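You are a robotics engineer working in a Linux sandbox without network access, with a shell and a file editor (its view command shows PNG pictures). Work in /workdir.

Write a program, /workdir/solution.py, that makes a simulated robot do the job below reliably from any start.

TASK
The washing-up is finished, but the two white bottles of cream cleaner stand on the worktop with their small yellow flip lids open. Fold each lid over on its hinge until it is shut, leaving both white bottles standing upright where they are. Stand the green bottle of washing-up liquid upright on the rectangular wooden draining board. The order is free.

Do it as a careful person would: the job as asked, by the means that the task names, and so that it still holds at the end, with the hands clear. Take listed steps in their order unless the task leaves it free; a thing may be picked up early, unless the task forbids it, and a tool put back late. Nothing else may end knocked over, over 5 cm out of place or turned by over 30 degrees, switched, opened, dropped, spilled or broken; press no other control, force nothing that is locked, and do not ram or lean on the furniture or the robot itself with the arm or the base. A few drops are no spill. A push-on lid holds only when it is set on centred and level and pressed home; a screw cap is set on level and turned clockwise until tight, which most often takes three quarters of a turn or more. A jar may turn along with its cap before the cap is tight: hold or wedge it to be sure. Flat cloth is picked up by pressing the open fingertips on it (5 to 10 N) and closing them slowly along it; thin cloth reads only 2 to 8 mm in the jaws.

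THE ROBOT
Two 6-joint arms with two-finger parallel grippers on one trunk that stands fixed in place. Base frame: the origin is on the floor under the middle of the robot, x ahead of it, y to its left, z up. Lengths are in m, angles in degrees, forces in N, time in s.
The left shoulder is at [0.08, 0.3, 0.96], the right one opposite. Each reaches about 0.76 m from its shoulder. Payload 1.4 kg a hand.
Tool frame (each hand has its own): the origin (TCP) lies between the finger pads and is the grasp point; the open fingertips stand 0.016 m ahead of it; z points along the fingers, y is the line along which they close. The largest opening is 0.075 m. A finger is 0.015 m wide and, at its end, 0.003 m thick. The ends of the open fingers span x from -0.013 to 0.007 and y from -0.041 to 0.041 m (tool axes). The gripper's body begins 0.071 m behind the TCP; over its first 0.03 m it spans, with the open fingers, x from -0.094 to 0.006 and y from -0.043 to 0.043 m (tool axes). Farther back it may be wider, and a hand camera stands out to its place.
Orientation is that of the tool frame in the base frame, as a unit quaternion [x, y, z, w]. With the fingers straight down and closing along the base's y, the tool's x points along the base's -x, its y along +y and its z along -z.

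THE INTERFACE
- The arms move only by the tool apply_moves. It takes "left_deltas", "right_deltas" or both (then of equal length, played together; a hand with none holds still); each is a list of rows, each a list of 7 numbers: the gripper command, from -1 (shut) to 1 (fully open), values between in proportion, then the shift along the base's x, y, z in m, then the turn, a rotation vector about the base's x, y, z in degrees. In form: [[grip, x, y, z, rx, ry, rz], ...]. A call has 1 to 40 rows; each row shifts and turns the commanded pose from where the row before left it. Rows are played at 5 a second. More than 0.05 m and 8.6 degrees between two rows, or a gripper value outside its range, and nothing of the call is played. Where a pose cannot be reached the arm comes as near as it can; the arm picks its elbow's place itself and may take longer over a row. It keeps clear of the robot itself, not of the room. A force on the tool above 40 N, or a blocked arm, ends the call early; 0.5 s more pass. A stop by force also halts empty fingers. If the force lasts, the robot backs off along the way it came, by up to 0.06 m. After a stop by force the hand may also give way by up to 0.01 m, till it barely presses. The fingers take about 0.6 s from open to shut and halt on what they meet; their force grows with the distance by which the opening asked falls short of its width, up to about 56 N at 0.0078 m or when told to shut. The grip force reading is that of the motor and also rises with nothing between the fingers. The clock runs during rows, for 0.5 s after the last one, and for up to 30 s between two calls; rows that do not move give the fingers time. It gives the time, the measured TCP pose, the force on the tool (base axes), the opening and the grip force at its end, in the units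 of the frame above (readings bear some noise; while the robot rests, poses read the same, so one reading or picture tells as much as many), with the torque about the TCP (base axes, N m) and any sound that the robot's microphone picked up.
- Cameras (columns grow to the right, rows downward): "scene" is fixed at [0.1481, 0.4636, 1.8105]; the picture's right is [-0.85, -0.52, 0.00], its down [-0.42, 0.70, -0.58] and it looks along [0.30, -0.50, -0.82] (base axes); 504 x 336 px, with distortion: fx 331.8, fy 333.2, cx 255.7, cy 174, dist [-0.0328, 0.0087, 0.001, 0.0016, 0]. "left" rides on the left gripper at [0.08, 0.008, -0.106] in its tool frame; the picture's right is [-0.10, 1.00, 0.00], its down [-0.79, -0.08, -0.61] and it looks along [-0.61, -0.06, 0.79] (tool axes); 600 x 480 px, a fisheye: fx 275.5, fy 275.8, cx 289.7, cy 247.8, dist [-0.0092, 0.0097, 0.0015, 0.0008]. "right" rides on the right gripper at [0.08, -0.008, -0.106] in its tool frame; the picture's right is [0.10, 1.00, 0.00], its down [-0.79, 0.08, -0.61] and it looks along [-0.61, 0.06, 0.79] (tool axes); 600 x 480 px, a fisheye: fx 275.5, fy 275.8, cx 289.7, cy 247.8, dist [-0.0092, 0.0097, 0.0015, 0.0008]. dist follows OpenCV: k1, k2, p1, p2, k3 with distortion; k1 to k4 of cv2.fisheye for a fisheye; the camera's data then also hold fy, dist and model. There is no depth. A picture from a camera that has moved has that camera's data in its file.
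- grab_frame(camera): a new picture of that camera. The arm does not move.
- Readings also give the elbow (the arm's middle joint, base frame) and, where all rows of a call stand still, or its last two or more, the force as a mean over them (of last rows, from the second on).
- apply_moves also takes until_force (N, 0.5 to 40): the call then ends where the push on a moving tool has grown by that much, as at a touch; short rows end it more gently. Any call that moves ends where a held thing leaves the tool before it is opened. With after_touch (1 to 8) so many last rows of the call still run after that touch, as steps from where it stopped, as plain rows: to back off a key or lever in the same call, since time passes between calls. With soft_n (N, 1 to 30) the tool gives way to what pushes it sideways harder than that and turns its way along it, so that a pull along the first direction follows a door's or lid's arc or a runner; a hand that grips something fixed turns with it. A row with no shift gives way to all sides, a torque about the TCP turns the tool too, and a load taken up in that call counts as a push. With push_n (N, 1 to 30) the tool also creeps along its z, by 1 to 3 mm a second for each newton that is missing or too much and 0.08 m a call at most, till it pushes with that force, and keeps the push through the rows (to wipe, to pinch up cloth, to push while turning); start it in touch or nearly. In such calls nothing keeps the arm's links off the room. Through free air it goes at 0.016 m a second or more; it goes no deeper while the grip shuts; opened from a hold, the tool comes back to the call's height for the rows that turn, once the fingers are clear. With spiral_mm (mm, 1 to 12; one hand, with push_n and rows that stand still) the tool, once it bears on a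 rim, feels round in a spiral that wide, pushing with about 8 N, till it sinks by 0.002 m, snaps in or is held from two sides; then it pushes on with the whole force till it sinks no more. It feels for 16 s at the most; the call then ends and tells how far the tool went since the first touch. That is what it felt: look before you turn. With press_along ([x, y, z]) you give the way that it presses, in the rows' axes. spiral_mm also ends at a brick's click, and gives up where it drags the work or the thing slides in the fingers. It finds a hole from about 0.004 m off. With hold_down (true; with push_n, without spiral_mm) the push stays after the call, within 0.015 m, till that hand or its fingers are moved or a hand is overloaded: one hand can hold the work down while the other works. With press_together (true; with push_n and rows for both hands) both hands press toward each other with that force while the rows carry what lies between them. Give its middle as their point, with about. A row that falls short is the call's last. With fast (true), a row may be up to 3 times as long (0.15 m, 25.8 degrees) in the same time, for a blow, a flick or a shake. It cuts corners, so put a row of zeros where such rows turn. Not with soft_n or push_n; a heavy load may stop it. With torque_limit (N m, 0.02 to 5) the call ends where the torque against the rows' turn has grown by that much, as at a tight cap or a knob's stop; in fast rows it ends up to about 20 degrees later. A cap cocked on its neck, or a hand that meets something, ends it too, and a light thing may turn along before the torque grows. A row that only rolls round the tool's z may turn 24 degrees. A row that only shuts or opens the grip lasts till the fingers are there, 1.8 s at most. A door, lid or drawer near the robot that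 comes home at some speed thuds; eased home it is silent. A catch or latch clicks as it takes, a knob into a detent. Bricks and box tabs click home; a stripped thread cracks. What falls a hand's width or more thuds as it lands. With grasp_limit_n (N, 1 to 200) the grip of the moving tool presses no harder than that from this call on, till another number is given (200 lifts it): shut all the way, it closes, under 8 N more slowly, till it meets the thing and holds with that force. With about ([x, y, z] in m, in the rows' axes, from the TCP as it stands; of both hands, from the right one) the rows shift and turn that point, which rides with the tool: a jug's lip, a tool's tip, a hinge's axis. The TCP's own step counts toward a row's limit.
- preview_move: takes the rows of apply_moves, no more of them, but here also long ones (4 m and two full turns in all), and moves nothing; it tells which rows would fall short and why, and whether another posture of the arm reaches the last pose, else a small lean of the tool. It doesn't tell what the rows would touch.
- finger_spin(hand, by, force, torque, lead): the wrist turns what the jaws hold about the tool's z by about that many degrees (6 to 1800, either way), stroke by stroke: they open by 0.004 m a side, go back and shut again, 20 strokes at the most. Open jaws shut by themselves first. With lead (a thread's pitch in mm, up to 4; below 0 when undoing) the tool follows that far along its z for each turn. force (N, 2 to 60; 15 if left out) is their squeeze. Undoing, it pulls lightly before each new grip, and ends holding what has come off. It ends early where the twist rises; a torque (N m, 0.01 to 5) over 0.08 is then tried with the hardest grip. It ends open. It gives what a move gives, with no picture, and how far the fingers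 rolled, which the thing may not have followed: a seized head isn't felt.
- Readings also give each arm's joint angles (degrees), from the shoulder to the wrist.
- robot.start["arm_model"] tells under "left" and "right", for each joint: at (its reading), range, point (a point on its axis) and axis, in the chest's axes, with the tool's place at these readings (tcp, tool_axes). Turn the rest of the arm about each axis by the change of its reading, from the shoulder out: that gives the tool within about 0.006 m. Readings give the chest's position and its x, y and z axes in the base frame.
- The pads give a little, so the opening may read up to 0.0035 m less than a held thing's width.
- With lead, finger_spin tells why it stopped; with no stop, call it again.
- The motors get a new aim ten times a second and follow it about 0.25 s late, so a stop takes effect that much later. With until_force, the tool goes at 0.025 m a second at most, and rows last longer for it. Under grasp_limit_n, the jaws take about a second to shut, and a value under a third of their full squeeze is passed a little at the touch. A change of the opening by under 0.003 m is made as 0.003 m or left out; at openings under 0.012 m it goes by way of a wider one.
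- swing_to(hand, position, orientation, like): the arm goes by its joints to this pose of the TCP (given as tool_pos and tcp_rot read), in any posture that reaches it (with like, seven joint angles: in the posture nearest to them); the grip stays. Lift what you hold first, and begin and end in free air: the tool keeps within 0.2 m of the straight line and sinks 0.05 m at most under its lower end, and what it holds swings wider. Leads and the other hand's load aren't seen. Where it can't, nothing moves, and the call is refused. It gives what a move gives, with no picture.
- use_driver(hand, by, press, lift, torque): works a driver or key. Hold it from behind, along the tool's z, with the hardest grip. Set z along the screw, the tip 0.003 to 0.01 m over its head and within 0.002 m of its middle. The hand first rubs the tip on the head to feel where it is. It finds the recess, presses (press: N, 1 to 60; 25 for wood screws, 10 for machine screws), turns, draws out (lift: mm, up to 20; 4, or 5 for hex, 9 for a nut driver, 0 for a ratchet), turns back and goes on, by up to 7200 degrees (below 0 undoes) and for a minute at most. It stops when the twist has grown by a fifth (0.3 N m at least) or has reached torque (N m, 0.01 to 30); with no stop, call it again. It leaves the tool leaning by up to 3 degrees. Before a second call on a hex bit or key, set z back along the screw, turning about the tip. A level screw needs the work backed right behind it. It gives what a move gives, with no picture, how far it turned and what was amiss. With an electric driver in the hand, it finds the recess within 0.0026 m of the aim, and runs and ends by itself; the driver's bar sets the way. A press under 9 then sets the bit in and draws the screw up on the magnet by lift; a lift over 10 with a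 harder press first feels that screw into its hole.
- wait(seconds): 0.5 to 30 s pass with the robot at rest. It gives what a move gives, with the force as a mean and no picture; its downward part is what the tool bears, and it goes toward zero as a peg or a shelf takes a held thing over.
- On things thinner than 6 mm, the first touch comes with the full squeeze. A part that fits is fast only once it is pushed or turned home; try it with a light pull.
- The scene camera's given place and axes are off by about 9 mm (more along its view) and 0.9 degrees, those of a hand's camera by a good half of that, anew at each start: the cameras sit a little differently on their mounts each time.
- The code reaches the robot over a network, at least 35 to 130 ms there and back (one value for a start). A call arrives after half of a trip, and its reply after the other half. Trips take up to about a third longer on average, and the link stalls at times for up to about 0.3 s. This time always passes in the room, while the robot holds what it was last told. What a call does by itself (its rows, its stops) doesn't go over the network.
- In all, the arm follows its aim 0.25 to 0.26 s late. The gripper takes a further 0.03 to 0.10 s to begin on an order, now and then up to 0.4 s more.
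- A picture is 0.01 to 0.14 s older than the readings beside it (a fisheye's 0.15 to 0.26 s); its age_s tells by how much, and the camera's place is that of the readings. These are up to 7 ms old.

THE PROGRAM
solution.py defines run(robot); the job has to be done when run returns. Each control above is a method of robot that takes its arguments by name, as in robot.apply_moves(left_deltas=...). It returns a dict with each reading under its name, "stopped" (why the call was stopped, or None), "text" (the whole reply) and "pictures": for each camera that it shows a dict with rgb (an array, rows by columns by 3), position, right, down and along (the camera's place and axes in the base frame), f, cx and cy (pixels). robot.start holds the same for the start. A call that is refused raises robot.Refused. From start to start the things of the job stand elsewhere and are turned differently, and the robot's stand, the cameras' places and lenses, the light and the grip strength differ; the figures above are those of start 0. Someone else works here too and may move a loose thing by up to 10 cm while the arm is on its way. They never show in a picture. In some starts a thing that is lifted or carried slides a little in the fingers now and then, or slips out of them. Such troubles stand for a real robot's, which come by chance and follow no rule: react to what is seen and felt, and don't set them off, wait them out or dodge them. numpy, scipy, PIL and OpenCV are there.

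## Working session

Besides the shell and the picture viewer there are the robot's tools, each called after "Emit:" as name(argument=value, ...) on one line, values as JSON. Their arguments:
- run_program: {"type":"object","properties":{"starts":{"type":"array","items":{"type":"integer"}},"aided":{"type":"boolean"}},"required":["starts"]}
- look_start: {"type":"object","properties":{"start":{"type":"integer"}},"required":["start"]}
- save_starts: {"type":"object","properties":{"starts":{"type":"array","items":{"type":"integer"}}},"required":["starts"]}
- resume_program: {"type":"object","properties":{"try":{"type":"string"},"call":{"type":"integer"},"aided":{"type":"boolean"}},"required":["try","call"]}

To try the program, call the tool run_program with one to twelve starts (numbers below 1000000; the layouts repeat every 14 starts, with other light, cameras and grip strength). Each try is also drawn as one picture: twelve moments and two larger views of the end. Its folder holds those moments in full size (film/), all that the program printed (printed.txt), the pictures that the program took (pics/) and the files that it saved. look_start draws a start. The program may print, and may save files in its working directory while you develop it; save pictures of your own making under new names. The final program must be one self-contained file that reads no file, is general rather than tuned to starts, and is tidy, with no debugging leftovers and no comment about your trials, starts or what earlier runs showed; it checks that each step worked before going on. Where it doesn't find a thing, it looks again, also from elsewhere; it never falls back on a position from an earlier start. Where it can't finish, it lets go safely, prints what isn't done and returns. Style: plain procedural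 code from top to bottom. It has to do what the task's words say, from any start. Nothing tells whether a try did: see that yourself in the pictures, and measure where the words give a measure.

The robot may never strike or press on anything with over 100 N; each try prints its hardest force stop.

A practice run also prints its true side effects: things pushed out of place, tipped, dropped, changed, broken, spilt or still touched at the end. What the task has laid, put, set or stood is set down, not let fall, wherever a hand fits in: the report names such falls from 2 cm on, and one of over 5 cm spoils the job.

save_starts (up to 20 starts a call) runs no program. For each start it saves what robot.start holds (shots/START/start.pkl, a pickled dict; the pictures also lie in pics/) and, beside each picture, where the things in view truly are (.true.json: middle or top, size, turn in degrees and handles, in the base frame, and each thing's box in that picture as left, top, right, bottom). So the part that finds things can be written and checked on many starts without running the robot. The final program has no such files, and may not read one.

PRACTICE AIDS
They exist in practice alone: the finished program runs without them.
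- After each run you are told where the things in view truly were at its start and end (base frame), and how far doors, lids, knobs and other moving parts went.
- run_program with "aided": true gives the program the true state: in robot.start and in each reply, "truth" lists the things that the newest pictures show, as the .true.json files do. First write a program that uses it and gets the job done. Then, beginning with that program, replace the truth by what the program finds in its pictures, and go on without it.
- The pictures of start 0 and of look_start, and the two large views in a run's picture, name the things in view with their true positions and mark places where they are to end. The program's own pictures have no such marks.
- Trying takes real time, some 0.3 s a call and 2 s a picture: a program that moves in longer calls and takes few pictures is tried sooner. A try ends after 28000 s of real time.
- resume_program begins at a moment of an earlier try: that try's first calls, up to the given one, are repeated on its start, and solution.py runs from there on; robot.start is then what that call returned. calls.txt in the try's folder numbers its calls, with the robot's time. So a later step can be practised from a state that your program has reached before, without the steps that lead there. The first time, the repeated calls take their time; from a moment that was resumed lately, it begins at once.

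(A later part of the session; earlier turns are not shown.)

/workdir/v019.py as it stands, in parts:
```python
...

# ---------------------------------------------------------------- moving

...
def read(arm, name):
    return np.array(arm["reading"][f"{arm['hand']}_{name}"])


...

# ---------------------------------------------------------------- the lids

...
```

```bash
cd /workdir && cat p1.py && cat dbg.py && cat smoke.py
```

```text
"""Stands the washing-up liquid on the draining board and shuts the two flip lids."""
import cv2
import numpy as np
from scipy.ndimage import map_coordinates
from scipy.spatial import ConvexHull
from scipy.spatial.transform import Rotation

UP = np.array([0.0, 0.0, 1.0])
WORKTOP = 0.90
BOARD = np.array([0.34, 0.20, 0.02])

# A bottle's place is the middle of the top of its neck (green) or of its collar (white).
GREEN_HEIGHT = 0.196
WHITE_HEIGHT = 0.205
CAP_RADIUS = 0.0191
HINGE = np.array([-0.02, 0.0, 0.002])

# Sections through the green bottle: depth below its place, half width, half thickness.
GREEN_SECTIONS = np.array([
    [0.196, 0.0317, 0.0194], [0.193, 0.0382, 0.0244], [0.166, 0.0396, 0.0250],
    [0.146, 0.0373, 0.0213], [0.123, 0.0342, 0.0195], [0.096, 0.0392, 0.0249],
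    [0.081, 0.0396, 0.0246], [0.066, 0.0377, 0.0240], [0.046, 0.0290, 0.0188],
    [0.026, 0.0199, 0.0162], [0.011, 0.0133, 0.0129], [0.000, 0.0116, 0.0120]])

# Outline of a finger as its hand's camera sees it, in tool axes from the pad's face.
FINGER = np.array([
    [-0.0395, 0.0, -0.03], [-0.0057, 0.0, 0.0175], [0.0069, 0.0, 0.016],
    [0.0069, 0.0024, 0.016], [0.0084, 0.0062, -0.0126], [0.0084, 0.0177, -0.04]])

# What a white bottle shows: (colour, present or not, weight, points). A point is given from
# the bottle's place as (toward the camera, sideways, up) and is mirrored to the other side.
COLLAR = [
    ("yellow", True, 1.0, [(.018, .004, -.004), (.018, .004, -.011),
                           (.012, .015, -.004), (.012, .015, -.011)]),
    ("yellow", False, 1.0, [(0, .023, -.005), (0, .023, -.011), (0, .028, -.011)]),
    ("pale", True, 1.0, [(.018, .004, -.019), (.013, .012, -.021), (.02, .008, -.03)])]
BODY = [
    ("pale", True, 0.8, [(.02, .012, -.05), (.02, .012, -.1), (.02, .012, -.14)]),
    ("pale", True, 0.5, [(.022, .01, -.196)]),
    ("pale", False, 0.3, [(.045, .01, -.21)])]

OPEN, TOGETHER, SHUT = 1.0, -0.95, -1.0
TIP = np.array([0.007, 0.0, 0.016])
LOOKOUTS = [(-0.2, 5), (-0.27, 12), (-0.12, -5)]    # the right hand's y and heading
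SPOTS = [(0.09, 0.025), (0.1, 0.04), (0.115, 0.05)]  # along and across the board from its middle
LIFT = 0.042
SAG, DROOP = 0.056, 11.0    # how far the arm sinks and the wrist dips under the green bottle
ABOVE_LID = np.array([0.009, 0.0, 0.05])
STROKES = (0.06, 0.075, 0.09, 0.105, 0.12, 0.135, 0.149)


# ---------------------------------------------------------------- pictures

def unit(vectors):
    return vectors / (np.linalg.norm(vectors, axis=-1, keepdims=True) + 1e-12)


def turn_by(vector):
    """Rotation matrix of a rotation vector in degrees."""
    return Rotation.from_rotvec(vector, degrees=True).as_matrix()


def ramp(values, low, high):
    return np.clip((values - low) / (high - low), 0, 1)


def sample(image, pixels):
    """The image's values at the pixels; not a number outside it."""
    return map_coordinates(image, [pixels[..., 1], pixels[..., 0]], order=1, cval=np.nan)


def project(view, points):
    x, y, z = np.moveaxis((points - view["position"]) @ view["axes"].T, -1, 0)
    k = view["dist"]
    if view["model"] == "fisheye":
        radius = np.hypot(x, y) + 1e-12
        angle = np.arctan2(radius, z)
        scale = angle * np.polyval([k[3], k[2], k[1], k[0], 1], angle ** 2) / radius
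    else:
        scale = np.polyval([k[1], k[0], 1], (x * x + y * y) / z ** 2) / z
    return np.stack([x * scale * view["f"] + view["cx"], y * scale * view["fy"] + view["cy"]], -1)


def view_of(picture):
    """A picture with its camera's axes and a map from 0 to 1 for each colour."""
    r, g, b = np.moveaxis(cv2.GaussianBlur(picture["rgb"].astype(np.float32), (0, 0), 0.8), 2, 0)
    top = np.maximum(r, np.maximum(g, b))
    green = ramp((g - np.maximum(r, 0.3 * r + 0.7 * b)) / (g + 12), 0.05, 0.15)
    yellowish = (np.minimum(r, g) - b) / (top + 12)
    yellow = ramp(yellowish, 0.26, 0.40)
    pale = ramp(top, 70, 110) * (1 - yellow) * (1 - green)
    warmth = (r - b) / (r + 12)
    wood = (ramp(warmth, 0.10, 0.17) * ramp(g / (r + 1), 0.99, 0.94)
            * ramp((g - b) / (r + 12), 0.35, 0.28) * ramp(r, 60, 90))
    dark = ramp(top, 115, 85) * ramp(warmth, 0.17, 0.10) * (1 - green)
    axes = np.array([picture["right"], picture["down"], picture["along"]])
    return dict(picture, axes=axes, green=green, yellowish=yellowish, yellow=yellow, pale=pale,
                wood=wood, dark=dark)


def solve(misfit, start, spread, widths):
    """Robust least squares that keeps near the start; widths are the inlier bands in turn."""
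    start, spread = np.array(start, float), np.array(spread, float)
    values = start.copy()
    for width in np.repeat(widths, 2):
        errors = misfit(values)
        slopes = np.array([(misfit(values + d / 100) - errors) * 100 for d in np.diag(spread)])
        weights = 1 / (width + errors ** 2 / width) ** 2
        normal = (slopes * weights) @ slopes.T + np.eye(len(values))
        pull = (start - values) / spread - slopes @ (weights * errors)
        values += spread * np.linalg.solve(normal, pull)
    return values, misfit(values)


def camera_mount(view, position, axes, opening):
    """Place and axes of a hand's camera in its tool frame, from the open fingers' outline."""
    origin, frame = (view["position"] - position) @ axes, view["axes"] @ axes
    points, ways = [], []
    for side in (1, -1):
        corners = FINGER * [1, side, 1] + [0, side * opening / 2, 0]
        for a, b, count in zip(corners, corners[1:], (14, 3, 2, 10, 12)):
            points += [a + (b - a) * (i + 0.5) / count for i in range(count)]
            ways += [side * (b - a)] * count
    points, ways = np.array(points), np.array(ways)
    grey = cv2.GaussianBlur(view["rgb"].max(2).astype(np.float32), (0, 0), 0.8)
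    soft = cv2.GaussianBlur(np.sqrt(grey), (0, 0), 2)

    def camera(error):
        return dict(view, position=origin + error[:3] @ frame, axes=frame @ turn_by(error[3:]).T)

    def outline(error):
        trial = camera(error)
        pixels = project(trial, points)
        along = unit(project(trial, points + ways / 100) - pixels)
        return pixels, along[:, ::-1] * [1, -1]

    def contrast(error):
        pixels, out = outline(error)
        rise = sample(soft, pixels + 5 * out) - sample(soft, pixels - 5 * out)
        return np.nansum(np.minimum(rise, 3))

    across, deep = np.linspace(-0.018, 0.018, 13), np.linspace(-0.042, 0.042, 15)
    error = max((np.array([x, y, z, 0, 0, 0]) for x in across for y in across for z in deep),
                key=contrast)
    for reach in (10, 6, 3):
        pixels, out = outline(error)
        steps = np.arange(-reach, reach, 0.1)[:, None, None]
        rise = np.nan_to_num(sample(grey, pixels + (steps + 1) * out)
                             - sample(grey, pixels + (steps - 1) * out))
        edges, clear = pixels + steps[rise.argmax(0), 0] * out, rise.max(0) > 8
        error, left = solve(lambda e: ((outline(e)[0] - edges) * out).sum(1)[clear], error,
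                            [0.02, 0.02, 0.03, 0.2, 0.2, 0.2], (reach / 2, reach / 4))
    found = camera(error)
    return (found["position"], found["axes"]), np.sum(np.abs(left) < 1) / len(points)


# ---------------------------------------------------------------- finding things

def grid(middle, span, step):
    ranges = [np.arange(m - s, m + s + 1e-6, step) for m, s in zip(middle, span)]
    return np.stack(np.meshgrid(*ranges, indexing="ij"), -1)


def probe(view, colour, places, points):
    """The colour's map at points given from each place as (toward the camera, sideways, up)."""
    toward = unit((view["position"] - places) * [1, 1, 0])
    frames = np.stack([toward, np.cross(UP, toward), np.tile(UP, (len(places), 1))], 1)
    points = np.vstack([points, np.array(points) * [1, -1, 1]])
    return sample(view[colour], project(view, places[:, None] + points @ frames))


def likeness(view, pattern, places):
    """How well, from 0 to 1, the view shows the pattern at each of the places."""
    likely = sample(view["yellow"], project(view, places - 0.007 * UP)) > 0.5
    scores = likely.astype(float)
    for colour, present, weight, points in pattern:
        shown = probe(view, colour, places[likely], points)
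        agreement = np.nan_to_num(shown if present else 1 - shown, nan=0.6).mean(1)
        scores[likely] *= 1 - weight * (1 - agreement)
    return scores


def edge_points(view, mask):
    """The rims of a mask's patches, to a fraction of a pixel."""
    mask = mask.astype(np.uint8)
    rims = cv2.findContours(mask, cv2.RETR_EXTERNAL, cv2.CHAIN_APPROX_NONE)[0]
    pixels = np.vstack(rims)[:, 0].astype(float)
    soft = cv2.GaussianBlur(mask.astype(np.float32), (0, 0), 1.5)
    out = unit(np.stack([sample(soft, pixels - d) - sample(soft, pixels + d) for d in np.eye(2)], 1))
    steps = np.arange(-3, 4.1, 0.5)
    lines = pixels + steps[:, None, None] * np.nan_to_num(out)
    shades = np.stack([sample(view["rgb"][..., i].astype(np.float32), lines) for i in range(3)], -1)
    change = shades[-1] - shades[0]
    passed = np.clip(((shades - shades[0]) * change).sum(2) / ((change ** 2).sum(1) + 1e-6), 0, 1)
    edges = pixels + (steps[-1] - 0.25 * (passed[1:] + passed[:-1]).sum(0))[:, None] * out
    return edges[np.isfinite(edges).all(1)]


def ring(a, b, height, x=0.0):
    angles = np.linspace(0, 2 * np.pi, 32, endpoint=False)
    return np.c_[x + a * np.cos(angles), b * np.sin(angles), np.full(32, height)]


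def drum(radius, low, high, x=0.0):
    return np.vstack([ring(radius, radius, low, x), ring(radius, radius, high, x)])


def green_shape(values, from_above):
    """Convex pieces of the green body, and the white cap where it hides some of them."""
    rings = [ring(a, b, -depth) for depth, a, b in GREEN_SECTIONS]
    pieces = [np.vstack(rings[i:j + 1]) for i, j in ((0, 4), (4, 5), (5, 9), (9, 10), (10, 11))]
    return pieces, [drum(0.0145, 0, 0.016)] if from_above else []


def cap_shape(values, from_above):
    """Collar and lid of a white bottle, and the neck where it hides some of them."""
    lid = drum(CAP_RADIUS, -0.0018, 0.0076, 0.0194) @ turn_by([0, -values[6], 0]).T + HINGE
    return [drum(CAP_RADIUS, -0.0139, -0.0006), lid], [] if from_above else [drum(0.0185, -0.04, -0.0139)]


def frame_of(values):
    """Axes of a fitted thing; its values are place, lean about x and y, heading, lid angle."""
    return turn_by([values[3], values[4], 0]) @ turn_by(values[5] * UP)


def outline_distance(view, shape, values, pixels):
    """How far the pixels lie outside what is visible of the shape."""
    frame = frame_of(values)

    def beyond(piece):
        sides = ConvexHull(project(view, values[:3] + piece @ frame.T)).equations
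        return (pixels @ sides[:, :2].T + sides[:, 2]).max(1)

    pieces, covers = shape(values, view["position"][2] > values[2])
    distance = np.min([beyond(piece) for piece in pieces], 0)
    return np.max([distance] + [-beyond(cover) for cover in covers], 0)


def fit(view, edges, shape, start, spread, slack):
    """Fits the shape to edge points up to slack (m) off; also gives how many of them agree."""
    start = np.array(start, float)
    slack *= view["f"] / np.linalg.norm(start[:3] - view["position"])
    edges = edges[np.abs(outline_distance(view, shape, start, edges)) < 2 * slack]
    values, left = solve(lambda v: outline_distance(view, shape, v, edges), start, spread,
                         np.geomspace(slack, 0.8, 5))
    return values, np.sum(np.abs(left) < 1.5)


def best_fit(view, edges, shape, starts, spread, slacks):
    """The best of the fits from these starts, and the length of outline that agrees with it."""
    values, count = max((fit(view, edges, shape, start, spread, slack)
                         for start in starts for slack in slacks), key=lambda found: found[1])
    return values, count * np.linalg.norm(values[:3] - view["position"]) / view["f"]


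def find_green(view, near, span):
    """Place, lean and heading of the green bottle within near +- span, or None."""
    places = grid(near, span, 0.006).reshape(-1, 3)
    places = places[sample(view["green"], project(view, places - 0.04 * UP)) > 0.5]
    if not len(places):
        return None
    depths = np.linspace(0.004, GREEN_HEIGHT - 0.002, 20)
    widths = np.interp(depths, GREEN_SECTIONS[::-1, 0], GREEN_SECTIONS[::-1, 1:].mean(1))
    points = [(0.5 * w, share * w, -d) for d, w in zip(depths, widths) for share in (0.25, 0.75)]
    label = np.tile(np.repeat(depths > 0.1, 2), 2) * probe(view, "pale", places, points)
    evidence = np.nansum(2 * probe(view, "green", places, points) - 1 + label, 1)
    rays = places - view["position"]
    ray = rays[np.argmax(evidence / (rays ** 2).sum(1))]
    starts = [view["position"] + ray * stretch for stretch in (1, 1.15, 1.3)] + [near]
    starts = [[*start, 0, 0, heading] for start in starts for heading in (30, 90, 150)
              if np.all(np.abs(np.subtract(start, near)) < np.add(span, 0.01))]
    spread = [0.02, 0.02, span[2] / 3 + 0.002, 0.5, 0.5, 40]
    edges = edge_points(view, view["green"] > 0.5)
    values, length = best_fit(view, edges, green_shape, starts, spread, [0.008])
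    return values if length > (0.15 if span[0] > 0.2 else 0.09) else None


def neck_depth(view, place):
    """How far below the place the green of a bottle's neck begins."""
    depths = np.arange(-0.015, 0.04, 0.001)
    points = [(0.011, side, -depth) for side in (0.002, 0.006) for depth in depths]
    shown = probe(view, "green", place[None], points).reshape(4, -1).max(0) > 0.5
    return depths[shown.argmax()]


def find_cap(view, near, span, heading, angles):
    """Place, lean, heading and lid angle of a white bottle's cap, or None."""
    places = grid(near, span, 0.003).reshape(-1, 3)
    scores = likeness(view, COLLAR, places)
    if scores.max() < 0.4:
        return None
    best = places[scores.argmax()]
    beside = np.linalg.norm(np.cross(places - best, unit(best - view["position"])), axis=1)
    place = places[(beside < 0.01) & (scores > 0.9 * scores.max())].mean(0)
    starts = [[*start, 0, 0, heading, angle] for start in (place, near) for angle in angles
              if np.linalg.norm(start - place) < 0.02]
    spread = [0.015, 0.015, 0.015, 3, 3, 5, 20]
    edges = np.vstack([edge_points(view, view["yellowish"] > level) for level in (0.33, 0.16)])
    values, length = best_fit(view, edges, cap_shape, starts, spread, [0.004, 0.0015])
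    return values if length > 0.1 else None


def aimed(view, seen, true):
    """The view with its camera turned so that the point seen at one place lies at the other."""
    turn = np.cross(unit(seen - view["position"]), unit(true - view["position"]))
    return dict(view, axes=view["axes"] @ turn_by(np.degrees(turn)).T)


def find_whites(views):
    """Places of the (up to two) white bottles on which the views agree best, from the left."""
    places = grid([0.55, 0, WORKTOP + WHITE_HEIGHT], [0.22, 0.6, 0.016], 0.004)
    total = 0
    for view in views:
        scores = likeness(view, COLLAR + BODY, places.reshape(-1, 3)).reshape(places.shape[:3])
        total += cv2.GaussianBlur(cv2.dilate(scores.max(2), np.ones((7, 7))), (0, 0), 2) / len(views)
    places, found = places.mean(2), []
    while len(found) < 2 and total.max() > 0.2:
        found.append(places[np.unravel_index(total.argmax(), total.shape)])
        total[np.linalg.norm(places - found[-1], axis=2) < 0.08] = 0
    return sorted(found, key=lambda place: -place[1])


def find_board(views):
    """Middle of the board and the way along it to the half that is free, or None."""
    cells = grid([0.7, 0, WORKTOP + BOARD[2] / 2], [0.3, 0.65, 0], 0.005)[:, :, 0]
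    wood, dark = (np.array([np.nan_to_num(sample(view[colour], project(view, cells))) for view in views])
                  for colour in ("wood", "dark"))
    offsets = grid([0, 0, 0], [0.2, 0.2, 0], 0.005)[:, :, 0]
    ways = [turn_by(heading * UP)[0] for heading in range(0, 180, 3)]
    scores = []
    for way in ways:
        cover = (np.abs(offsets @ way) < BOARD[0] / 2) & (np.abs(offsets @ np.cross(UP, way)) < BOARD[1] / 2)
        scores.append(cv2.filter2D((wood - dark).mean(0), -1, cover / cover.sum(), borderType=cv2.BORDER_CONSTANT))
    scores = np.array(scores)
    best = np.unravel_index(scores.argmax(), scores.shape)
    good = cells[scores[best[0]] > 0.97 * scores.max()]
    if scores.max() < 0.15:
        return None
    middle, way = good.mean(0), ways[best[0]]
    bare = [wood.mean(0)[np.linalg.norm(cells - middle - side * 0.09 * way, axis=2) < 0.05].mean()
            for side in (1, -1)]
    return middle, way if bare[0] > bare[1] else -way


import pickle as _pk
np.set_printoptions(precision=4, suppress=True, linewidth=200)
_LOG = open("log.txt", "w")
def note(*a):
    print(*a, file=_LOG, flush=True)
class _Spy:
    def __init__(self, robot):
        self.robot, self.start, self.last, self.n, self.k = robot, robot.start, robot.start, 0, 0
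    def tr(self, r):
        out = ""
        for t in r.get("truth") or []:
            if t["name"] == "washing-up liquid":
                out += " G %s tilt %s foot %s" % (t["centre"], t["tilt"], t["foot_top_z"][0])
            if "flip lid" in t["name"] and "now" in t:
                out += " %s %s%s" % ("L2" if "second" in t["name"] else "L1", t["now"], t["pivot"])
        return out
    def apply_moves(self, **kw):
        r = self.last = self.robot.apply_moves(**kw); self.k += 1
        for h in ("left", "right"):
            if h + "_deltas" in kw:
                rows = np.array(kw[h + "_deltas"]); R = Rotation.from_quat(r[h + "_tcp_rot"]).as_matrix()
                note("%3d t%.1f %s n%d g%.2f d%s r%s -> %s y%.1f d%.1f r%.1f F%s w%.4f/%.0f" % (
                    self.k, r["time"], h[0], len(rows), rows[-1, 0], np.round((rows[0, 1:4] if kw.get("fast") else rows[:, 1:4].sum(0)) * 1000).astype(int), np.round(rows[:, 4:].sum(0)).astype(int),
                    np.array(r[h + "_tool_pos"]), np.degrees(np.arctan2(R[1, 2], R[0, 2])), -np.degrees(np.arcsin(R[2, 2])), np.degrees(np.arcsin(R[2, 1])),
                    np.round(r[h + "_wrist_force"]).astype(int), r[h + "_grip_width"], r[h + "_grasp_force"]),
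                    "TAP" if kw.get("fast") else "", r["stopped"] or "", r.get("heard") or "", self.tr(r))
        return r
    def grab_frame(self, camera):
        r = self.robot.grab_frame(camera=camera); self.k += 1
        _pk.dump(dict(pic=r["pictures"][camera], truth=r.get("truth"), r={k: v for k, v in self.last.items() if k not in ("pictures", "text", "truth")}), open("v%d.pkl" % self.k, "wb"))
        note("%3d picture %s" % (self.k, camera))
        return r
    def __getattr__(self, name):
        self.k += 1
        return getattr(self.robot, name)
def _logged(f):
    def g(*a, **k):
        out = f(*a, **k); note("    ", f.__name__, out[1] if f.__name__ == "camera_mount" else out); return out
    return g
for _n in ("find_green", "find_cap", "find_whites", "find_board", "camera_mount", "neck_depth"):
    globals()[_n] = _logged(globals()[_n])
_run = run
def run(robot):
    _run(_Spy(robot))
# smoke.py [run] : runs solution.py against a perfect arm that replays the stored pictures of a run
import sys,glob,pickle,os,runpy,numpy as np,collections
from scipy.spatial.transform import Rotation as Ro
run=sys.argv[1] if len(sys.argv)>1 else '019_start5'
P=[(int(f.split('/v')[-1][:-4]),pickle.load(open(f,'rb'))) for f in glob.glob(f'/workdir/runs/{run}/v*.pkl')]; P.sort(key=lambda x:x[0])
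def cam(d):
    if d['pic']['model']!='fisheye': return 'scene'
    return min(('left','right'),key=lambda h:np.linalg.norm(np.array(d['r'][h+'_tool_pos'])-d['pic']['position']))
class Robot:
    def __init__(s):
        s.r={'stopped':None,'time':0}; s.k=0; s.n=0; s.carried=False
        for h,y in(('left',.3),('right',-.3)): s.r.update({h+'_tool_pos':[.306,y,.886],h+'_tcp_rot':[0,1,0,0],h+'_grip_width':.075,h+'_wrist_force':[0,0,0],h+'_grasp_force':0})
        s.start=dict(s.r)
    def apply_moves(s,**k):
        s.n+=1; s.r['heard']='click' if k.get('fast') else None
        for h in('left','right'):
            for row in k.get(h+'_deltas',[]):
                f=3 if k.get('fast') else 1
                assert len(row)==7 and np.linalg.norm(row[1:4])<=.05*f and np.linalg.norm(row[4:])<=8.6*f and len(k[h+'_deltas'])<=40,row
                p=np.array(s.r[h+'_tool_pos'])+row[1:4]; s.r[h+'_tool_pos']=list(p)
                s.r[h+'_tcp_rot']=list((Ro.from_rotvec(row[4:],degrees=True)*Ro.from_quat(s.r[h+'_tcp_rot'])).as_quat())
                s.r[h+'_grip_width']=.029 if row[0]==-1 else .0375*(row[0]+1)
        return dict(s.r)
    def grab_frame(s,camera):
        def cost(kd):
            k,d=kd
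            c=0.0002*abs(k-s.k-1)+(0.01 if k<s.k else 0)
            if camera!='scene': c+=np.linalg.norm(np.array(d['r'][camera+'_tool_pos'])-s.r[camera+'_tool_pos'])+abs(d['r'][camera+'_grip_width']-s.r[camera+'_grip_width'])
            return c
        k,d=min([x for x in P if cam(x[1])==camera],key=cost); s.k=k; print(camera[0]+str(k),end=' ',flush=True)
        pic=dict(d['pic'])
        if camera!='scene': pic['position']=np.array(pic['position'])-d['r'][camera+'_tool_pos']+s.r[camera+'_tool_pos']
        return {'pictures':{camera:pic}}
os.makedirs('/tmp/smoke',exist_ok=True); os.chdir('/tmp/smoke')
r=Robot(); runpy.run_path('/workdir/solution.py')['run'](r); print('\nsmoke done',r.n,'moves')
```

```bash
cd /workdir; ls runs | tail -50; cat lg.py sm.py t23.py
```

```text
007_start1
008_start1
009_start1
010_start1
011_start1
014_start1
014_start4
015_start1
015_start11
015_start6
016_start11
017_start11
018_start11
019_start0
019_start2
019_start3
019_start4
019_start5
019_start7
019_start8
019_start9
020_start14
020_start15
020_start16
020_start17
020_start18
020_start19
020_start21
020_start23
020_start24
020_start25
020_start26
020_start27
021_start14
021_start16
021_start18
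021_start21
021_start24
021_start25
021_start26
021_start27
022_start14
023_start14
024_start14
025_start14
025_start28
025_start29
025_start31
025_start33
025_start37
import sys,re
# lg.py run from to : compact log
L=open(f'runs/{sys.argv[1]}/log.txt').read().replace('array(','').replace('\n        ',' ').split('\n')
a,b=int(sys.argv[2]),int(sys.argv[3]); k=0; mode=sys.argv[4] if len(sys.argv)>4 else ''
for l in L:
    m=re.match(r' *(\d+) (t|picture)',l)
    if m: k=int(m.group(1))
    if a<=k<=b and ' picture ' not in l:
        if 'g' not in mode: l=re.sub(r' G \[[^]]*\] tilt \S+ foot \S+','',l)
        if 'l' not in mode: l=re.sub(r' L[12] \S+\[[^]]*\]','',l)
        elif 'p' not in mode: l=re.sub(r'( L[12] [-0-9.]+)\[[^]]*\]',r'\1',l)
        if 'f' not in mode: l=re.sub(r' F\[[^]]*\]','',l)
        l=re.sub(r' t[0-9.]+ ',' ',l); l=re.sub(r'(\d\.\d{3})\d',r'\1',l)
        print(re.sub(r' +',' ',l if m else f'{k} '+l))
import sys,re,glob,numpy as np
# sm.py NNN : one line per try
for d in sorted(glob.glob(f'runs/{sys.argv[1]}_start*'),key=lambda d:int(d.split('start')[1])):
    L=open(d+'/log.txt').read().replace('\n        ',' ').split('\n'); ev=[]; lastG=None; lastL={}
    for l in L:
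        m=re.match(r' *(\d+) (t|picture)',l)
        if m: k=int(m.group(1))
        if 'find_board' in l: ev.append('S' if 'None' not in l else 'S-noboard')
        if 'find_whites' in l and l.count('array')<2: ev.append('whites%d'%l.count('array'))
        if 'find_cap None' in l: ev.append(f'{k}:nocap')
        if 'find_green None' in l: ev.append(f'{k}:nog')
        if 'camera_mount' in l and float(l.split()[-1])<0.88: ev.append('mount%.2f'%float(l.split()[-1]))
        m=re.match(r' *\d+ t\S+ (\w) n\d+ g(\S+) d\[(.*?)\].* w(\S+)/\S+(.*?)( L[12] .*| G .*)?$',l)
        if m:
            rest=m.group(5).strip()
            if 'TAP' in rest: ev.append(m.group(1)+m.group(3).split()[-1]+('!' if 'click' in rest else '')); rest=rest.replace('TAP','').replace('click','').strip()
            if rest: ev.append(f'{k}:[{rest[:50]}]')
            if m.group(2)=='-1.00':
                w=float(m.group(4))
                if lastG is None or abs(w-lastG)>0.002: ev.append('w%.0f'%(w*1000))
                lastG=w
            else: lastG=None
    print(d[5:],' '.join(ev),'|',open(d+'/printed.txt').read().strip()[-200:])
import re,sys,glob,numpy as np
from scipy.spatial.transform import Rotation as Ro
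def gaps(run):
    L=open(f'runs/{run}/log.txt').read().split('\n'); cmd=np.array([0.3083,-0.2998,0.8849]); out=[]; prev=None; pt=0
    for l in L:
        m=re.match(r' *(\d+) t(\S+) r n(\d+) g(\S+) d\[(.*?)\] r\[(.*?)\] -> \[(.*?)\] y(\S+) d(\S+)',l)
        if not m: continue
        d=np.array(m.group(5).split(),float)/1000*(0 if 'TAP' in l else 1); p=np.array(m.group(7).split(),float); cmd=cmd+d; b='blocked' in l; t=float(m.group(2))
        if m.group(4)=='-1.00' and prev is not None: out.append((int(m.group(1)),int(m.group(3)),np.round(d*1000).astype(int),np.linalg.norm(cmd-prev)*1000,np.linalg.norm(cmd-d-prev)*1000,t-pt,b))
        if 'stopped' in l: cmd=(prev if b else p).copy()
        prev=p; pt=t
    return out
if __name__=='__main__':
  for run in sys.argv[1:]:
    print(run,' '.join('%d:%.0f>%.0f%s'%(k,g0,g,'(%.1fs)***'%dt if b else '') for k,n,d,g,g0,dt,b in gaps(run)))
```

```bash
cd /workdir && python3 - <<'E'
s=open('v019.py').read()
i=s.index('# ---------------------------------------------------------------- moving'); j=s.index('# ---------------------------------------------------------------- the lids')
print(s[i:j])
E
cat kin.py; cat e12.py; cat t24.py
```

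```text
# ---------------------------------------------------------------- moving

def pointing(heading, dip):
    """Tool axes with the fingers toward the heading, dipped below level, the camera beneath."""
    return turn_by(heading * UP) @ turn_by([0, 90 + dip, 0])


def from_shoulder(arm, place):
    """Level distance and heading from the arm's shoulder to the place."""
    x, y = place[0] - 0.06, place[1] - 0.3 * arm["side"]
    return np.hypot(x, y), np.degrees(np.arctan2(y, x))


def read(arm, name):
    return np.array(arm["reading"][f"{arm['hand']}_{name}"])


def pose(arm):
    return read(arm, "tool_pos"), Rotation.from_quat(read(arm, "tcp_rot")).as_matrix()


def play(arm, rows, **options):
    """Plays rows of shift and turn; tells whether they ran to their end."""
    rows = [[arm["grip"], *map(float, row)] for row in rows]
    arm["reading"] = arm["robot"].apply_moves(**{arm["hand"] + "_deltas": rows}, **options)
    arm["clicked"] |= "click" in str(arm["reading"].get("heard"))
    return arm["reading"]["stopped"] is None


def shift(arm, by, turn=(0, 0, 0), step=0.03):
    count = min(int(max(np.linalg.norm(by) / step, np.linalg.norm(turn) / 7)) + 1, 39)
    return play(arm, [np.r_[by, turn] / count] * count + [np.zeros(6)])


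def move(arm, position, axes, step=0.03, within=0.02):
    """Moves the tool by what it is read to lack, until it is within the given distance."""
    for _ in range(4):
        now, frame = pose(arm)
        turn = Rotation.from_matrix(axes @ frame.T).as_rotvec(degrees=True)
        if not shift(arm, position - now, turn, step):
            return False
        if np.linalg.norm((pose(arm)[0] - position) * [1, 1, 0.7]) < within:
            break
    return True


def set_grip(arm, grip):
    if grip != arm["grip"]:
        arm["grip"] = grip
        play(arm, [np.zeros(6)] * 4)


def look(arm):
    view = view_of(arm["robot"].grab_frame(camera=arm["hand"])["pictures"][arm["hand"]])
    position, axes = pose(arm)
    if arm["mount_share"] < 0.88 and arm["grip"] == OPEN:
        mount, share = camera_mount(view, position, axes, read(arm, "grip_width"))
        if share > arm["mount_share"]:
            arm["mount"], arm["mount_share"] = mount, share
    return dict(view, position=position + axes @ arm["mount"][0], axes=arm["mount"][1] @ axes.T)


def rest(arm):
    move(arm, np.array([0.27, 0.28 * arm["side"], 1.14]), pointing(min(0, -30 * arm["side"]), 38))


def unfold(arm):
    """From hanging fingers to the resting place, keeping off the worktop's edge."""
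    (x, y, z), axes = pose(arm)
    dip = -np.degrees(np.arcsin(axes[2, 2]))
    move(arm, np.array([x - 0.035, y, max(z, 0.95) + 0.06]), pointing(0, min(75, dip - 5)))
    move(arm, np.array([min(x - 0.035, 0.4), y, 1.12]), pointing(0, 50))
    rest(arm)


def clear_heading(wanted, place, whites):
    """The heading nearest to the wanted one at which a hand at the place clears these bottles."""
    def room(heading):
        line = place[:3] + np.linspace(-0.3, 0, 31)[:, None] * pointing(heading, 0)[:, 2]
        return min([0.095] + [np.linalg.norm((line - white)[:, :2], axis=1).min() for white in whites])

    return max(wanted + np.array([0, 10, -10, 20, -20, 30, -30]), key=room)


# ---------------------------------------------------------------- the survey

def survey(left, right, foot, attempt):
    """The green bottle, the white bottles and the board. The green bottle, whose foot is at the
    given height, serves to bring the cameras' aims into agreement."""
    y, heading = LOOKOUTS[attempt % len(LOOKOUTS)]
    rest(right)
    views = [look(right), view_of(right["robot"].grab_frame(camera="scene")["pictures"]["scene"])]
    if attempt:
        move(left, np.array([0.27, y + 0.45, 1.22]), pointing(heading - 45, 38))
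    views.append(look(left))
    if attempt:
        rest(left)
    move(right, np.array([0.31, y, 1.22]), pointing(heading, 38))
    views.append(look(right))

    height = foot + GREEN_HEIGHT
    greens = [find_green(view, [0.55, -0.1, height], [0.3, 0.6, 0.06 * (view["model"] == "fisheye")])
              for view in views]
    green = next((greens[i] for i in (3, 0, 2, 1) if greens[i] is not None), None)
    if green is not None:
        if greens[0] is not None and np.linalg.norm(greens[0][:2] - green[:2]) > 0.03:
            return None, [], None
        views = [aimed(view, seen[:3] - 0.1 * UP, np.r_[green[:2], height - 0.1])
                 for view, seen in zip(views, greens) if seen is not None]
    return green, find_whites(views), find_board(views)


# ---------------------------------------------------------------- the green bottle

def grasp_green(arm, green, whites):
    """Closes in on the bottle, look by look, and takes its cap; gives the bottle as held."""
    for gap, dip, span in ((0.14, 30, 0.12), (0.075, 0, 0.03), (0.04, 0, 0.012), (0, 0, 0.008)):
        heading = clear_heading(from_shoulder(arm, green)[1], green, whites)
        place = green[:3] - gap * pointing(heading, 0)[:, 2] + (0.025 if dip else 0.005) * UP
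        if not move(arm, place, pointing(heading, dip), 0.03 if gap > 0.05 else 0.015, 0.003 + gap / 10):
            return None
        headings = (30, 90, 150) if dip else (green[5],)
        seen = find_green(look(arm), green[:3], [span, span, min(span, 0.03)], headings)
        if seen is None or np.linalg.norm(seen[:2] - green[:2]) > min(span + 0.005, 0.035):
            return None
        green = seen
    set_grip(arm, SHUT)
    if not 0.022 < read(arm, "grip_width") < 0.036:
        set_grip(arm, OPEN)
        return None
    return green


def route(start, end, whites):
    """Places from start to end, about 5 cm apart, that keep off the white bottles."""
    count = int(np.linalg.norm(end - start) / 0.045) + 1
    places = np.linspace(start, end, count + 1)[1:]
    for white in whites:
        away = (places[:-1] - white) * [1, 1, 0]
        places[:-1] += unit(away) * np.maximum(0.13 - np.linalg.norm(away, axis=1), 0)[:, None]
    return places


def slide_of(arm, held):
    """How far the bottle has slid down from its place in the tool frame; None if it is gone."""
    if read(arm, "grip_width") < 0.006:
        return None
    position, axes = pose(arm)
    expected = position + axes @ held[:3]
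    heading = held[5] + np.degrees(np.arctan2(axes[1, 2], axes[0, 2]))
    seen = find_green(look(arm), expected - 0.009 * UP, [0.006, 0.006, 0.018], (heading,))
    return 0.0 if seen is None else max(0.0, expected[2] - seen[2])


def set_down(arm):
    """Lowers the bottle until it is borne, eases the arm and lets go."""
    start = pose(arm)[0][2]
    for lowered in np.arange(0.008, 0.1, 0.008):
        shift(arm, -0.008 * UP)
        if pose(arm)[0][2] - (start - lowered) > 0.016:
            break
    shift(arm, -(SAG - 0.012) * UP, DROOP * pose(arm)[1][:, 1], 0.01)
    set_grip(arm, 0.1)


def carry_green(arm, green, spot, whites):
    """Carries the held bottle low to the spot and stands it there; tells whether it got there."""
    start, axes = pose(arm)
    held = np.r_[(green[:3] - start) @ axes, 0, 0, green[5] - np.degrees(np.arctan2(axes[1, 2], axes[0, 2]))]
    shift(arm, SAG * UP, -DROOP * axes[:, 1], 0.01)
    slide, arrived = 0.0, False
    for place in [start, *route(start, np.r_[spot[:2], start[2]], whites)]:
        axes = pointing(clear_heading(from_shoulder(arm, place)[1], place, whites), 0)
        arrived = move(arm, place + (LIFT + slide) * UP, axes, 0.015, 0.006)
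        slide = slide_of(arm, held)
        if slide is None:
            return False
        if not arrived:
            break
    set_down(arm)
    return arrived


def let_go(arm):
    """Opens the hand, draws it back along its fingers and rests it."""
    set_grip(arm, OPEN)
    position, axes = pose(arm)
    shift(arm, -np.clip(position[0] - 0.34, 0.05, 0.4) * unit(axes[:, 2] * [1, 1, 0]))
    rest(arm)


def stand_green(left, right):
    """Stands the green bottle on the board; gives whether it stands there, and the white bottles."""
    foot, misses, whites = WORKTOP, 0, []
    for attempt in range(8):
        green, found, board = survey(left, right, foot, misses)
        whites = max(found, whites, key=len)
        if green is None or board is None or (len(whites) < 2 and misses < 2):
            misses += 1
            continue
        middle, along = board
        nearer = np.cross(UP, along) * -np.sign(np.cross(UP, along)[0])
        if np.all(np.abs(np.array([along, nearer]) @ (green[:3] - middle)) < BOARD[:2] / 2 - 0.025):
            return True, whites
        spot = min((middle + a * along + b * nearer for a, b in SPOTS),
                   key=lambda place: max(from_shoulder(right, place)[0], 0.69))
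        green = grasp_green(right, green, whites)
        if green is not None and carry_green(right, green, spot, whites):
            foot = WORKTOP + BOARD[2]
        let_go(right)
    return False, whites



import numpy as np, pickle
from scipy.spatial.transform import Rotation as Rot
from scipy.optimize import least_squares
D=pickle.load(open('/workdir/shots/0/start.pkl','rb'))
CH=np.array([0,0,0.96])
def fk(side,q,model=None):
    m=(model or D['arm_model'])[side]
    R=np.eye(3); t=np.zeros(3); pts=[]
    for i in range(7):
        p=np.array(m['point'][i]); a=np.array(m['axis'][i])
        pts.append(R@p+t+CH)
        if not a.any(): continue
        Ri=Rot.from_rotvec(a/np.linalg.norm(a)*np.radians(q[i]-m['at'][i])).as_matrix()
        t=R@(p-Ri@p)+t; R=R@Ri
    return R@np.array(m['tcp'])+t+CH, R@np.array(m['tool_axes']).T, pts
def ori(yaw,dip,roll=0):
    # tool z points at azimuth yaw, dip degrees below level
    R0=np.array([[0,0,1],[0,1,0],[-1,0,0]],float)
    return Rot.from_euler('ZY',[yaw,dip],degrees=True).as_matrix()@R0@Rot.from_euler('z',roll,degrees=True).as_matrix()
def ik(side,p,R,q0=None):
    m=D['arm_model'][side]; idx=[0,1,3,4,5,6]
    lo=np.array([m['range'][i][0] for i in idx]); hi=np.array([m['range'][i][1] for i in idx])
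    def full(x):
        q=np.zeros(7); q[idx]=x; return q
    def f(x):
        P,Q,_=fk(side,full(x))
        return np.r_[P-p,0.2*Rot.from_matrix(Q@R.T).as_rotvec()]
    r=least_squares(f,np.array([0,0,110,20,90,0.]) if q0 is None else np.array(q0)[idx],bounds=(lo,hi))
    return full(r.x),np.linalg.norm(r.fun)
if __name__=='__main__':
    np.set_printoptions(precision=3,suppress=True,linewidth=150)
    for dip in (0,15,25,35,45,60,75,90):
        for z in (1.0,1.1,1.2,1.3):
            ok=[x for x in np.arange(0.1,0.9,0.02) if ik('right',np.array([x,-0.3,z]),ori(0,dip))[1]<5e-4]
            print(dip,z,(round(min(ok),2),round(max(ok),2)) if ok else None,end='   ')
        print()

import pickle
def run(robot):
    arm=dict(robot=robot,hand="right",side=-1,reading=robot.start,grip=SHUT,mount_share=1,clicked=False)
    rng=np.random.default_rng(0); D=[]; cmd=None
    def do(rows):
        nonlocal cmd
        p0,R0=pose(arm); q0=read(arm,"joint angles"); t=arm["reading"]["time"]; ok=play(arm,rows)
        zero=not np.any(rows)
        if cmd is not None:
            for r in rows: cmd=(cmd[0]+r[:3],turn_by(r[3:])@cmd[1])
        D.append(dict(ok=ok,zero=zero,cmd=cmd,before=(p0,R0,q0),after=(*pose(arm),read(arm,"joint angles")),dt=arm["reading"]["time"]-t,n=len(rows),F=read(arm,"wrist_force"),T=read(arm,"ft_torque")))
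        pickle.dump(D,open("D.pkl","wb"))
        if not ok and read(arm,"grip_width")>0.02:
            cmd=(p0,R0) if zero else None
            r=np.r_[(SAG+0.004)*UP,-DROOP*R0[:,1]]/2
            do([r,r]) if len(D)<400 and (len(D)<3 or D[-2]["ok"] or D[-3]["ok"]) else None
        return ok
    for i in range(70):
        p,R=pose(arm)
        goal=np.array([0.55,-0.226,1.165])+rng.uniform(-1,1,3)*[0.015,0.008,0.01]; A=pointing(8,rng.uniform(-2,2))
        r=np.r_[goal-p,Rotation.from_matrix(A@R.T).as_rotvec(degrees=True)]
        k=int(max(np.linalg.norm(r[:3])/0.04,np.linalg.norm(r[3:])/8))+1
        if read(arm,"grip_width")<0.02: print("lost",i); break
        if do([r/k]*k): do([np.zeros(6)]*2)
    pickle.dump(D,open("D.pkl","wb"))
from kin import *
import sys
np.set_printoptions(precision=1,suppress=True,linewidth=150)
Dd=pickle.load(open(f'runs/{sys.argv[1]}/D.pkl','rb'))
print(''.join(('z' if d['zero'] else 'm') if d['ok'] else ('Z' if d['zero'] else 'M') for d in Dd))
rows=[]
for d in Dd:
    if d['cmd'] is None or (not d['ok'] and not d['zero']): continue
    p,R,q=d['before'] if not d['ok'] else d['after']
    qm,_=ik('right',p,R,q); qc,_=ik('right',*d['cmd'],q); g=(d['cmd'][0]-p)*1000
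    rows.append((np.linalg.norm(g),'%s%s gap %.1f %s ang %.1f dq %s'%('z' if d['zero'] else 'm',' ' if d['ok'] else '*',np.linalg.norm(g),g,np.degrees(Rot.from_matrix(d['cmd'][1]@R.T).magnitude()),(qc-qm)[[0,1,3,4,5]]),d['zero']))
print('\n'.join(r[1] for r in sorted(rows) if r[2]))
```

```bash
cd /workdir && OMP_NUM_THREADS=1 python3 t24.py 024_start14 | head -80; python3 t23.py 021_start14 021_start18 025_start14 025_start28 025_start29 025_start31 | cut -c1-1500
```

```text
MMmmZmMMMMmzmzmzMMMmZMMmzMmmZMMmzmzMmmZMmMmmZmMMMmzmZMmmZMMmzmZmmZmMMMmzMMMmzmzmZMmmZMMMmzmzmZMmmZMMmzMMMmzmZMMmzmzmZmMMmMMmmZMmmZmmZMMmzMmmzMmmZmmzMmmzmZMmmZmMmMMmmzMMMmzmzmZmmzmZMmmzmz
z  gap 55.2 [-1.6 -1.1 55.2] ang 9.4 dq [-0.3 -1.  -2.5 -5.9 -0.4]
z  gap 62.2 [-8.1  1.2 61.6] ang 11.1 dq [ 0.5 -2.4 -1.1 -7.5  0.5]
z* gap 68.0 [-5.6 -1.6 67.7] ang 11.0 dq [-0.2 -2.3 -2.7 -5.9 -0.2]
z* gap 69.0 [-7.1 -2.7 68.5] ang 11.1 dq [-0.3 -2.4 -2.7 -6.  -0.1]
z* gap 71.3 [-8.1  0.6 70.8] ang 12.0 dq [ 0.4 -2.8 -2.1 -7.1  0.4]
021_start14 21:5>5 23:4>19 24:18>37 25:36>55 27:54>67 28:64>77 29:65>78 30:65>77 32:64>64 33:57>58 34:64>65 35:64>63 37:66>68(1.4s)*** 57:10>10 59:10>21 60:20>38 61:38>56(1.3s)*** 80:3>3 82:2>18 83:17>36 84:36>54(1.2s)*** 105:7>7 107:7>13 108:12>31 109:30>49 111:48>61 112:60>73 113:63>76 114:62>77 116:68>69 117:56>59 118:61>64 119:61>54 121:62>62 122:60>61 123:59>59 125:60>60 126:61>61 127:62>63 129:64>65 130:65>66 131:65>66 133:66>67 134:66>66 135:67>68 136:71>63 137:74>66 138:67>59 139:59>51 140:51>36 141:37>23 142:23>10
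021_start18 21:5>5 23:5>22 24:22>41 25:40>59 27:54>66 28:67>79 29:68>80 30:67>80 32:66>67 33:58>61 34:65>67 36:64>66 37:64>66 38:66>67 40:66>70 41:63>66 42:64>68 44:65>66 45:66>67 46:67>68 48:67>70 49:67>70 50:68>70 51:68>60(1.5s)***
025_start14 21:5>5 24:4>43(2.5s)*** 25:1>42 26:40>80 45:3>3 48:2>42 49:40>80(2.4s)*** 50:3>45 51:31>59 52:38>46 54:39>48(2.6s)*** 55:49>87 56:66>77 58:62>46 60:63>52(2.5s)*** 61:53>89 62:71>87(2.0s)*** 63:25>66(2.3s)*** 64:3>43 65:33>66(2.3s)*** 85:19>19 88:20>22 89:20>60 90:44>69(2.3s)*** 91:17>59(2.2s)*** 92:3>43 93:35>69(2.3s)*** 94:9>51 95:37>66(2.3s)*** 115:14>14 118:14>29 119:26>65(2.5s)*** 120:3>45 121:37>72(2.2s)*** 122:8>50 123:33>58(2.3s)*** 124:19>60 143:2>2 146:2>42 147:39>79 148:62>84(2.0s)*** 149:20>61 150:35>51 151:42>50 153:41>49(2.6s)*** 154:52>90 155:67>78(2.1s)*** 156:28>70(2.3s)*** 157:4>43 158:24>46(2.1s)*** 179:14>14 182:14>29 183:26>66(2.5s)*** 184:4>45 185:40>77 186:47>56(1.9s)*** 187:35>77 188:53>72 190:59>74 191:53>47 193:49>63(2.6s)*** 194:61>96(2.2s)*** 195:3>43(2.3s)*** 196:2>42 197:39>80(2.4s)*** 216:27>27 219:26>16 220:14>54 221:37>60(2.1s)*** 222:19>61(2.2s)*** 223:4>43(2.3s)*** 224:2>42 225:37>76(2.5s)*** 244:17>17 247:16>27 248:25>65 268:4>4 271:4>38 272:36>76 273:59>82 275:60>69(2.7s)*** 276:52>88(2.3s)*** 277:4>43(2.2s)*** 278:3>43(2.3s)*** 298:10>10 301:10>32 302:30>70 322:3>3 325:4>38 326:36>76 327:58>80(2.1s)*** 328:20>62 329:39>57 330:51>64(2.1s)*** 331:30>72(2.3s)*** 332:4>43(2.2s)*** 352:14>14 355:17>25 356:23>63 357:49>75(2.2s)*** 358:17>58 359:36>55(2.1s)*** 360:24>65 361:46>69(2.1s)*** 362:20>61(2.3s)***
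025_start28 21:4>4 24:3>42 25:40>80(2.5s)*** 26:3>45 27:32>62 28:42>50(1.9s)*** 29:35>76 30:48>63(2.2s)*** 31:28>70(2.3s)*** 50:20>20 53:23>21(2.6s)*** 54:1>42 55:40>80 56:55>71(2.1s)*** 57:27>68 58:41>55 60:45>60 62:43>60 64:44>62 66:44>60(2.7s)*** 67:44>73 68:68>78(1.9s)*** 69:10>52 70:50>68(2.1s)*** 71:2>44 72:42>60 73:59>76(2.2s)***
025_start29 21:9>9 24:8>48 25:47>88 44:10>10 47:7>47 48:45>85 49:65>84 51:63>71 53:59>74 55:58>75 57:57>70 59:63>82 60:64>56 61:59>51 62:62>54 63:56>48 64:49>17
025_start31 21:4>4 24:4>43 25:41>81 26:60>80 28:60>72 30:56>72 32:54>69 34:58>77 36:63>78 38:60>69 39:65>57 40:68>60 41:60>52 42:53>45 43:45>13
```

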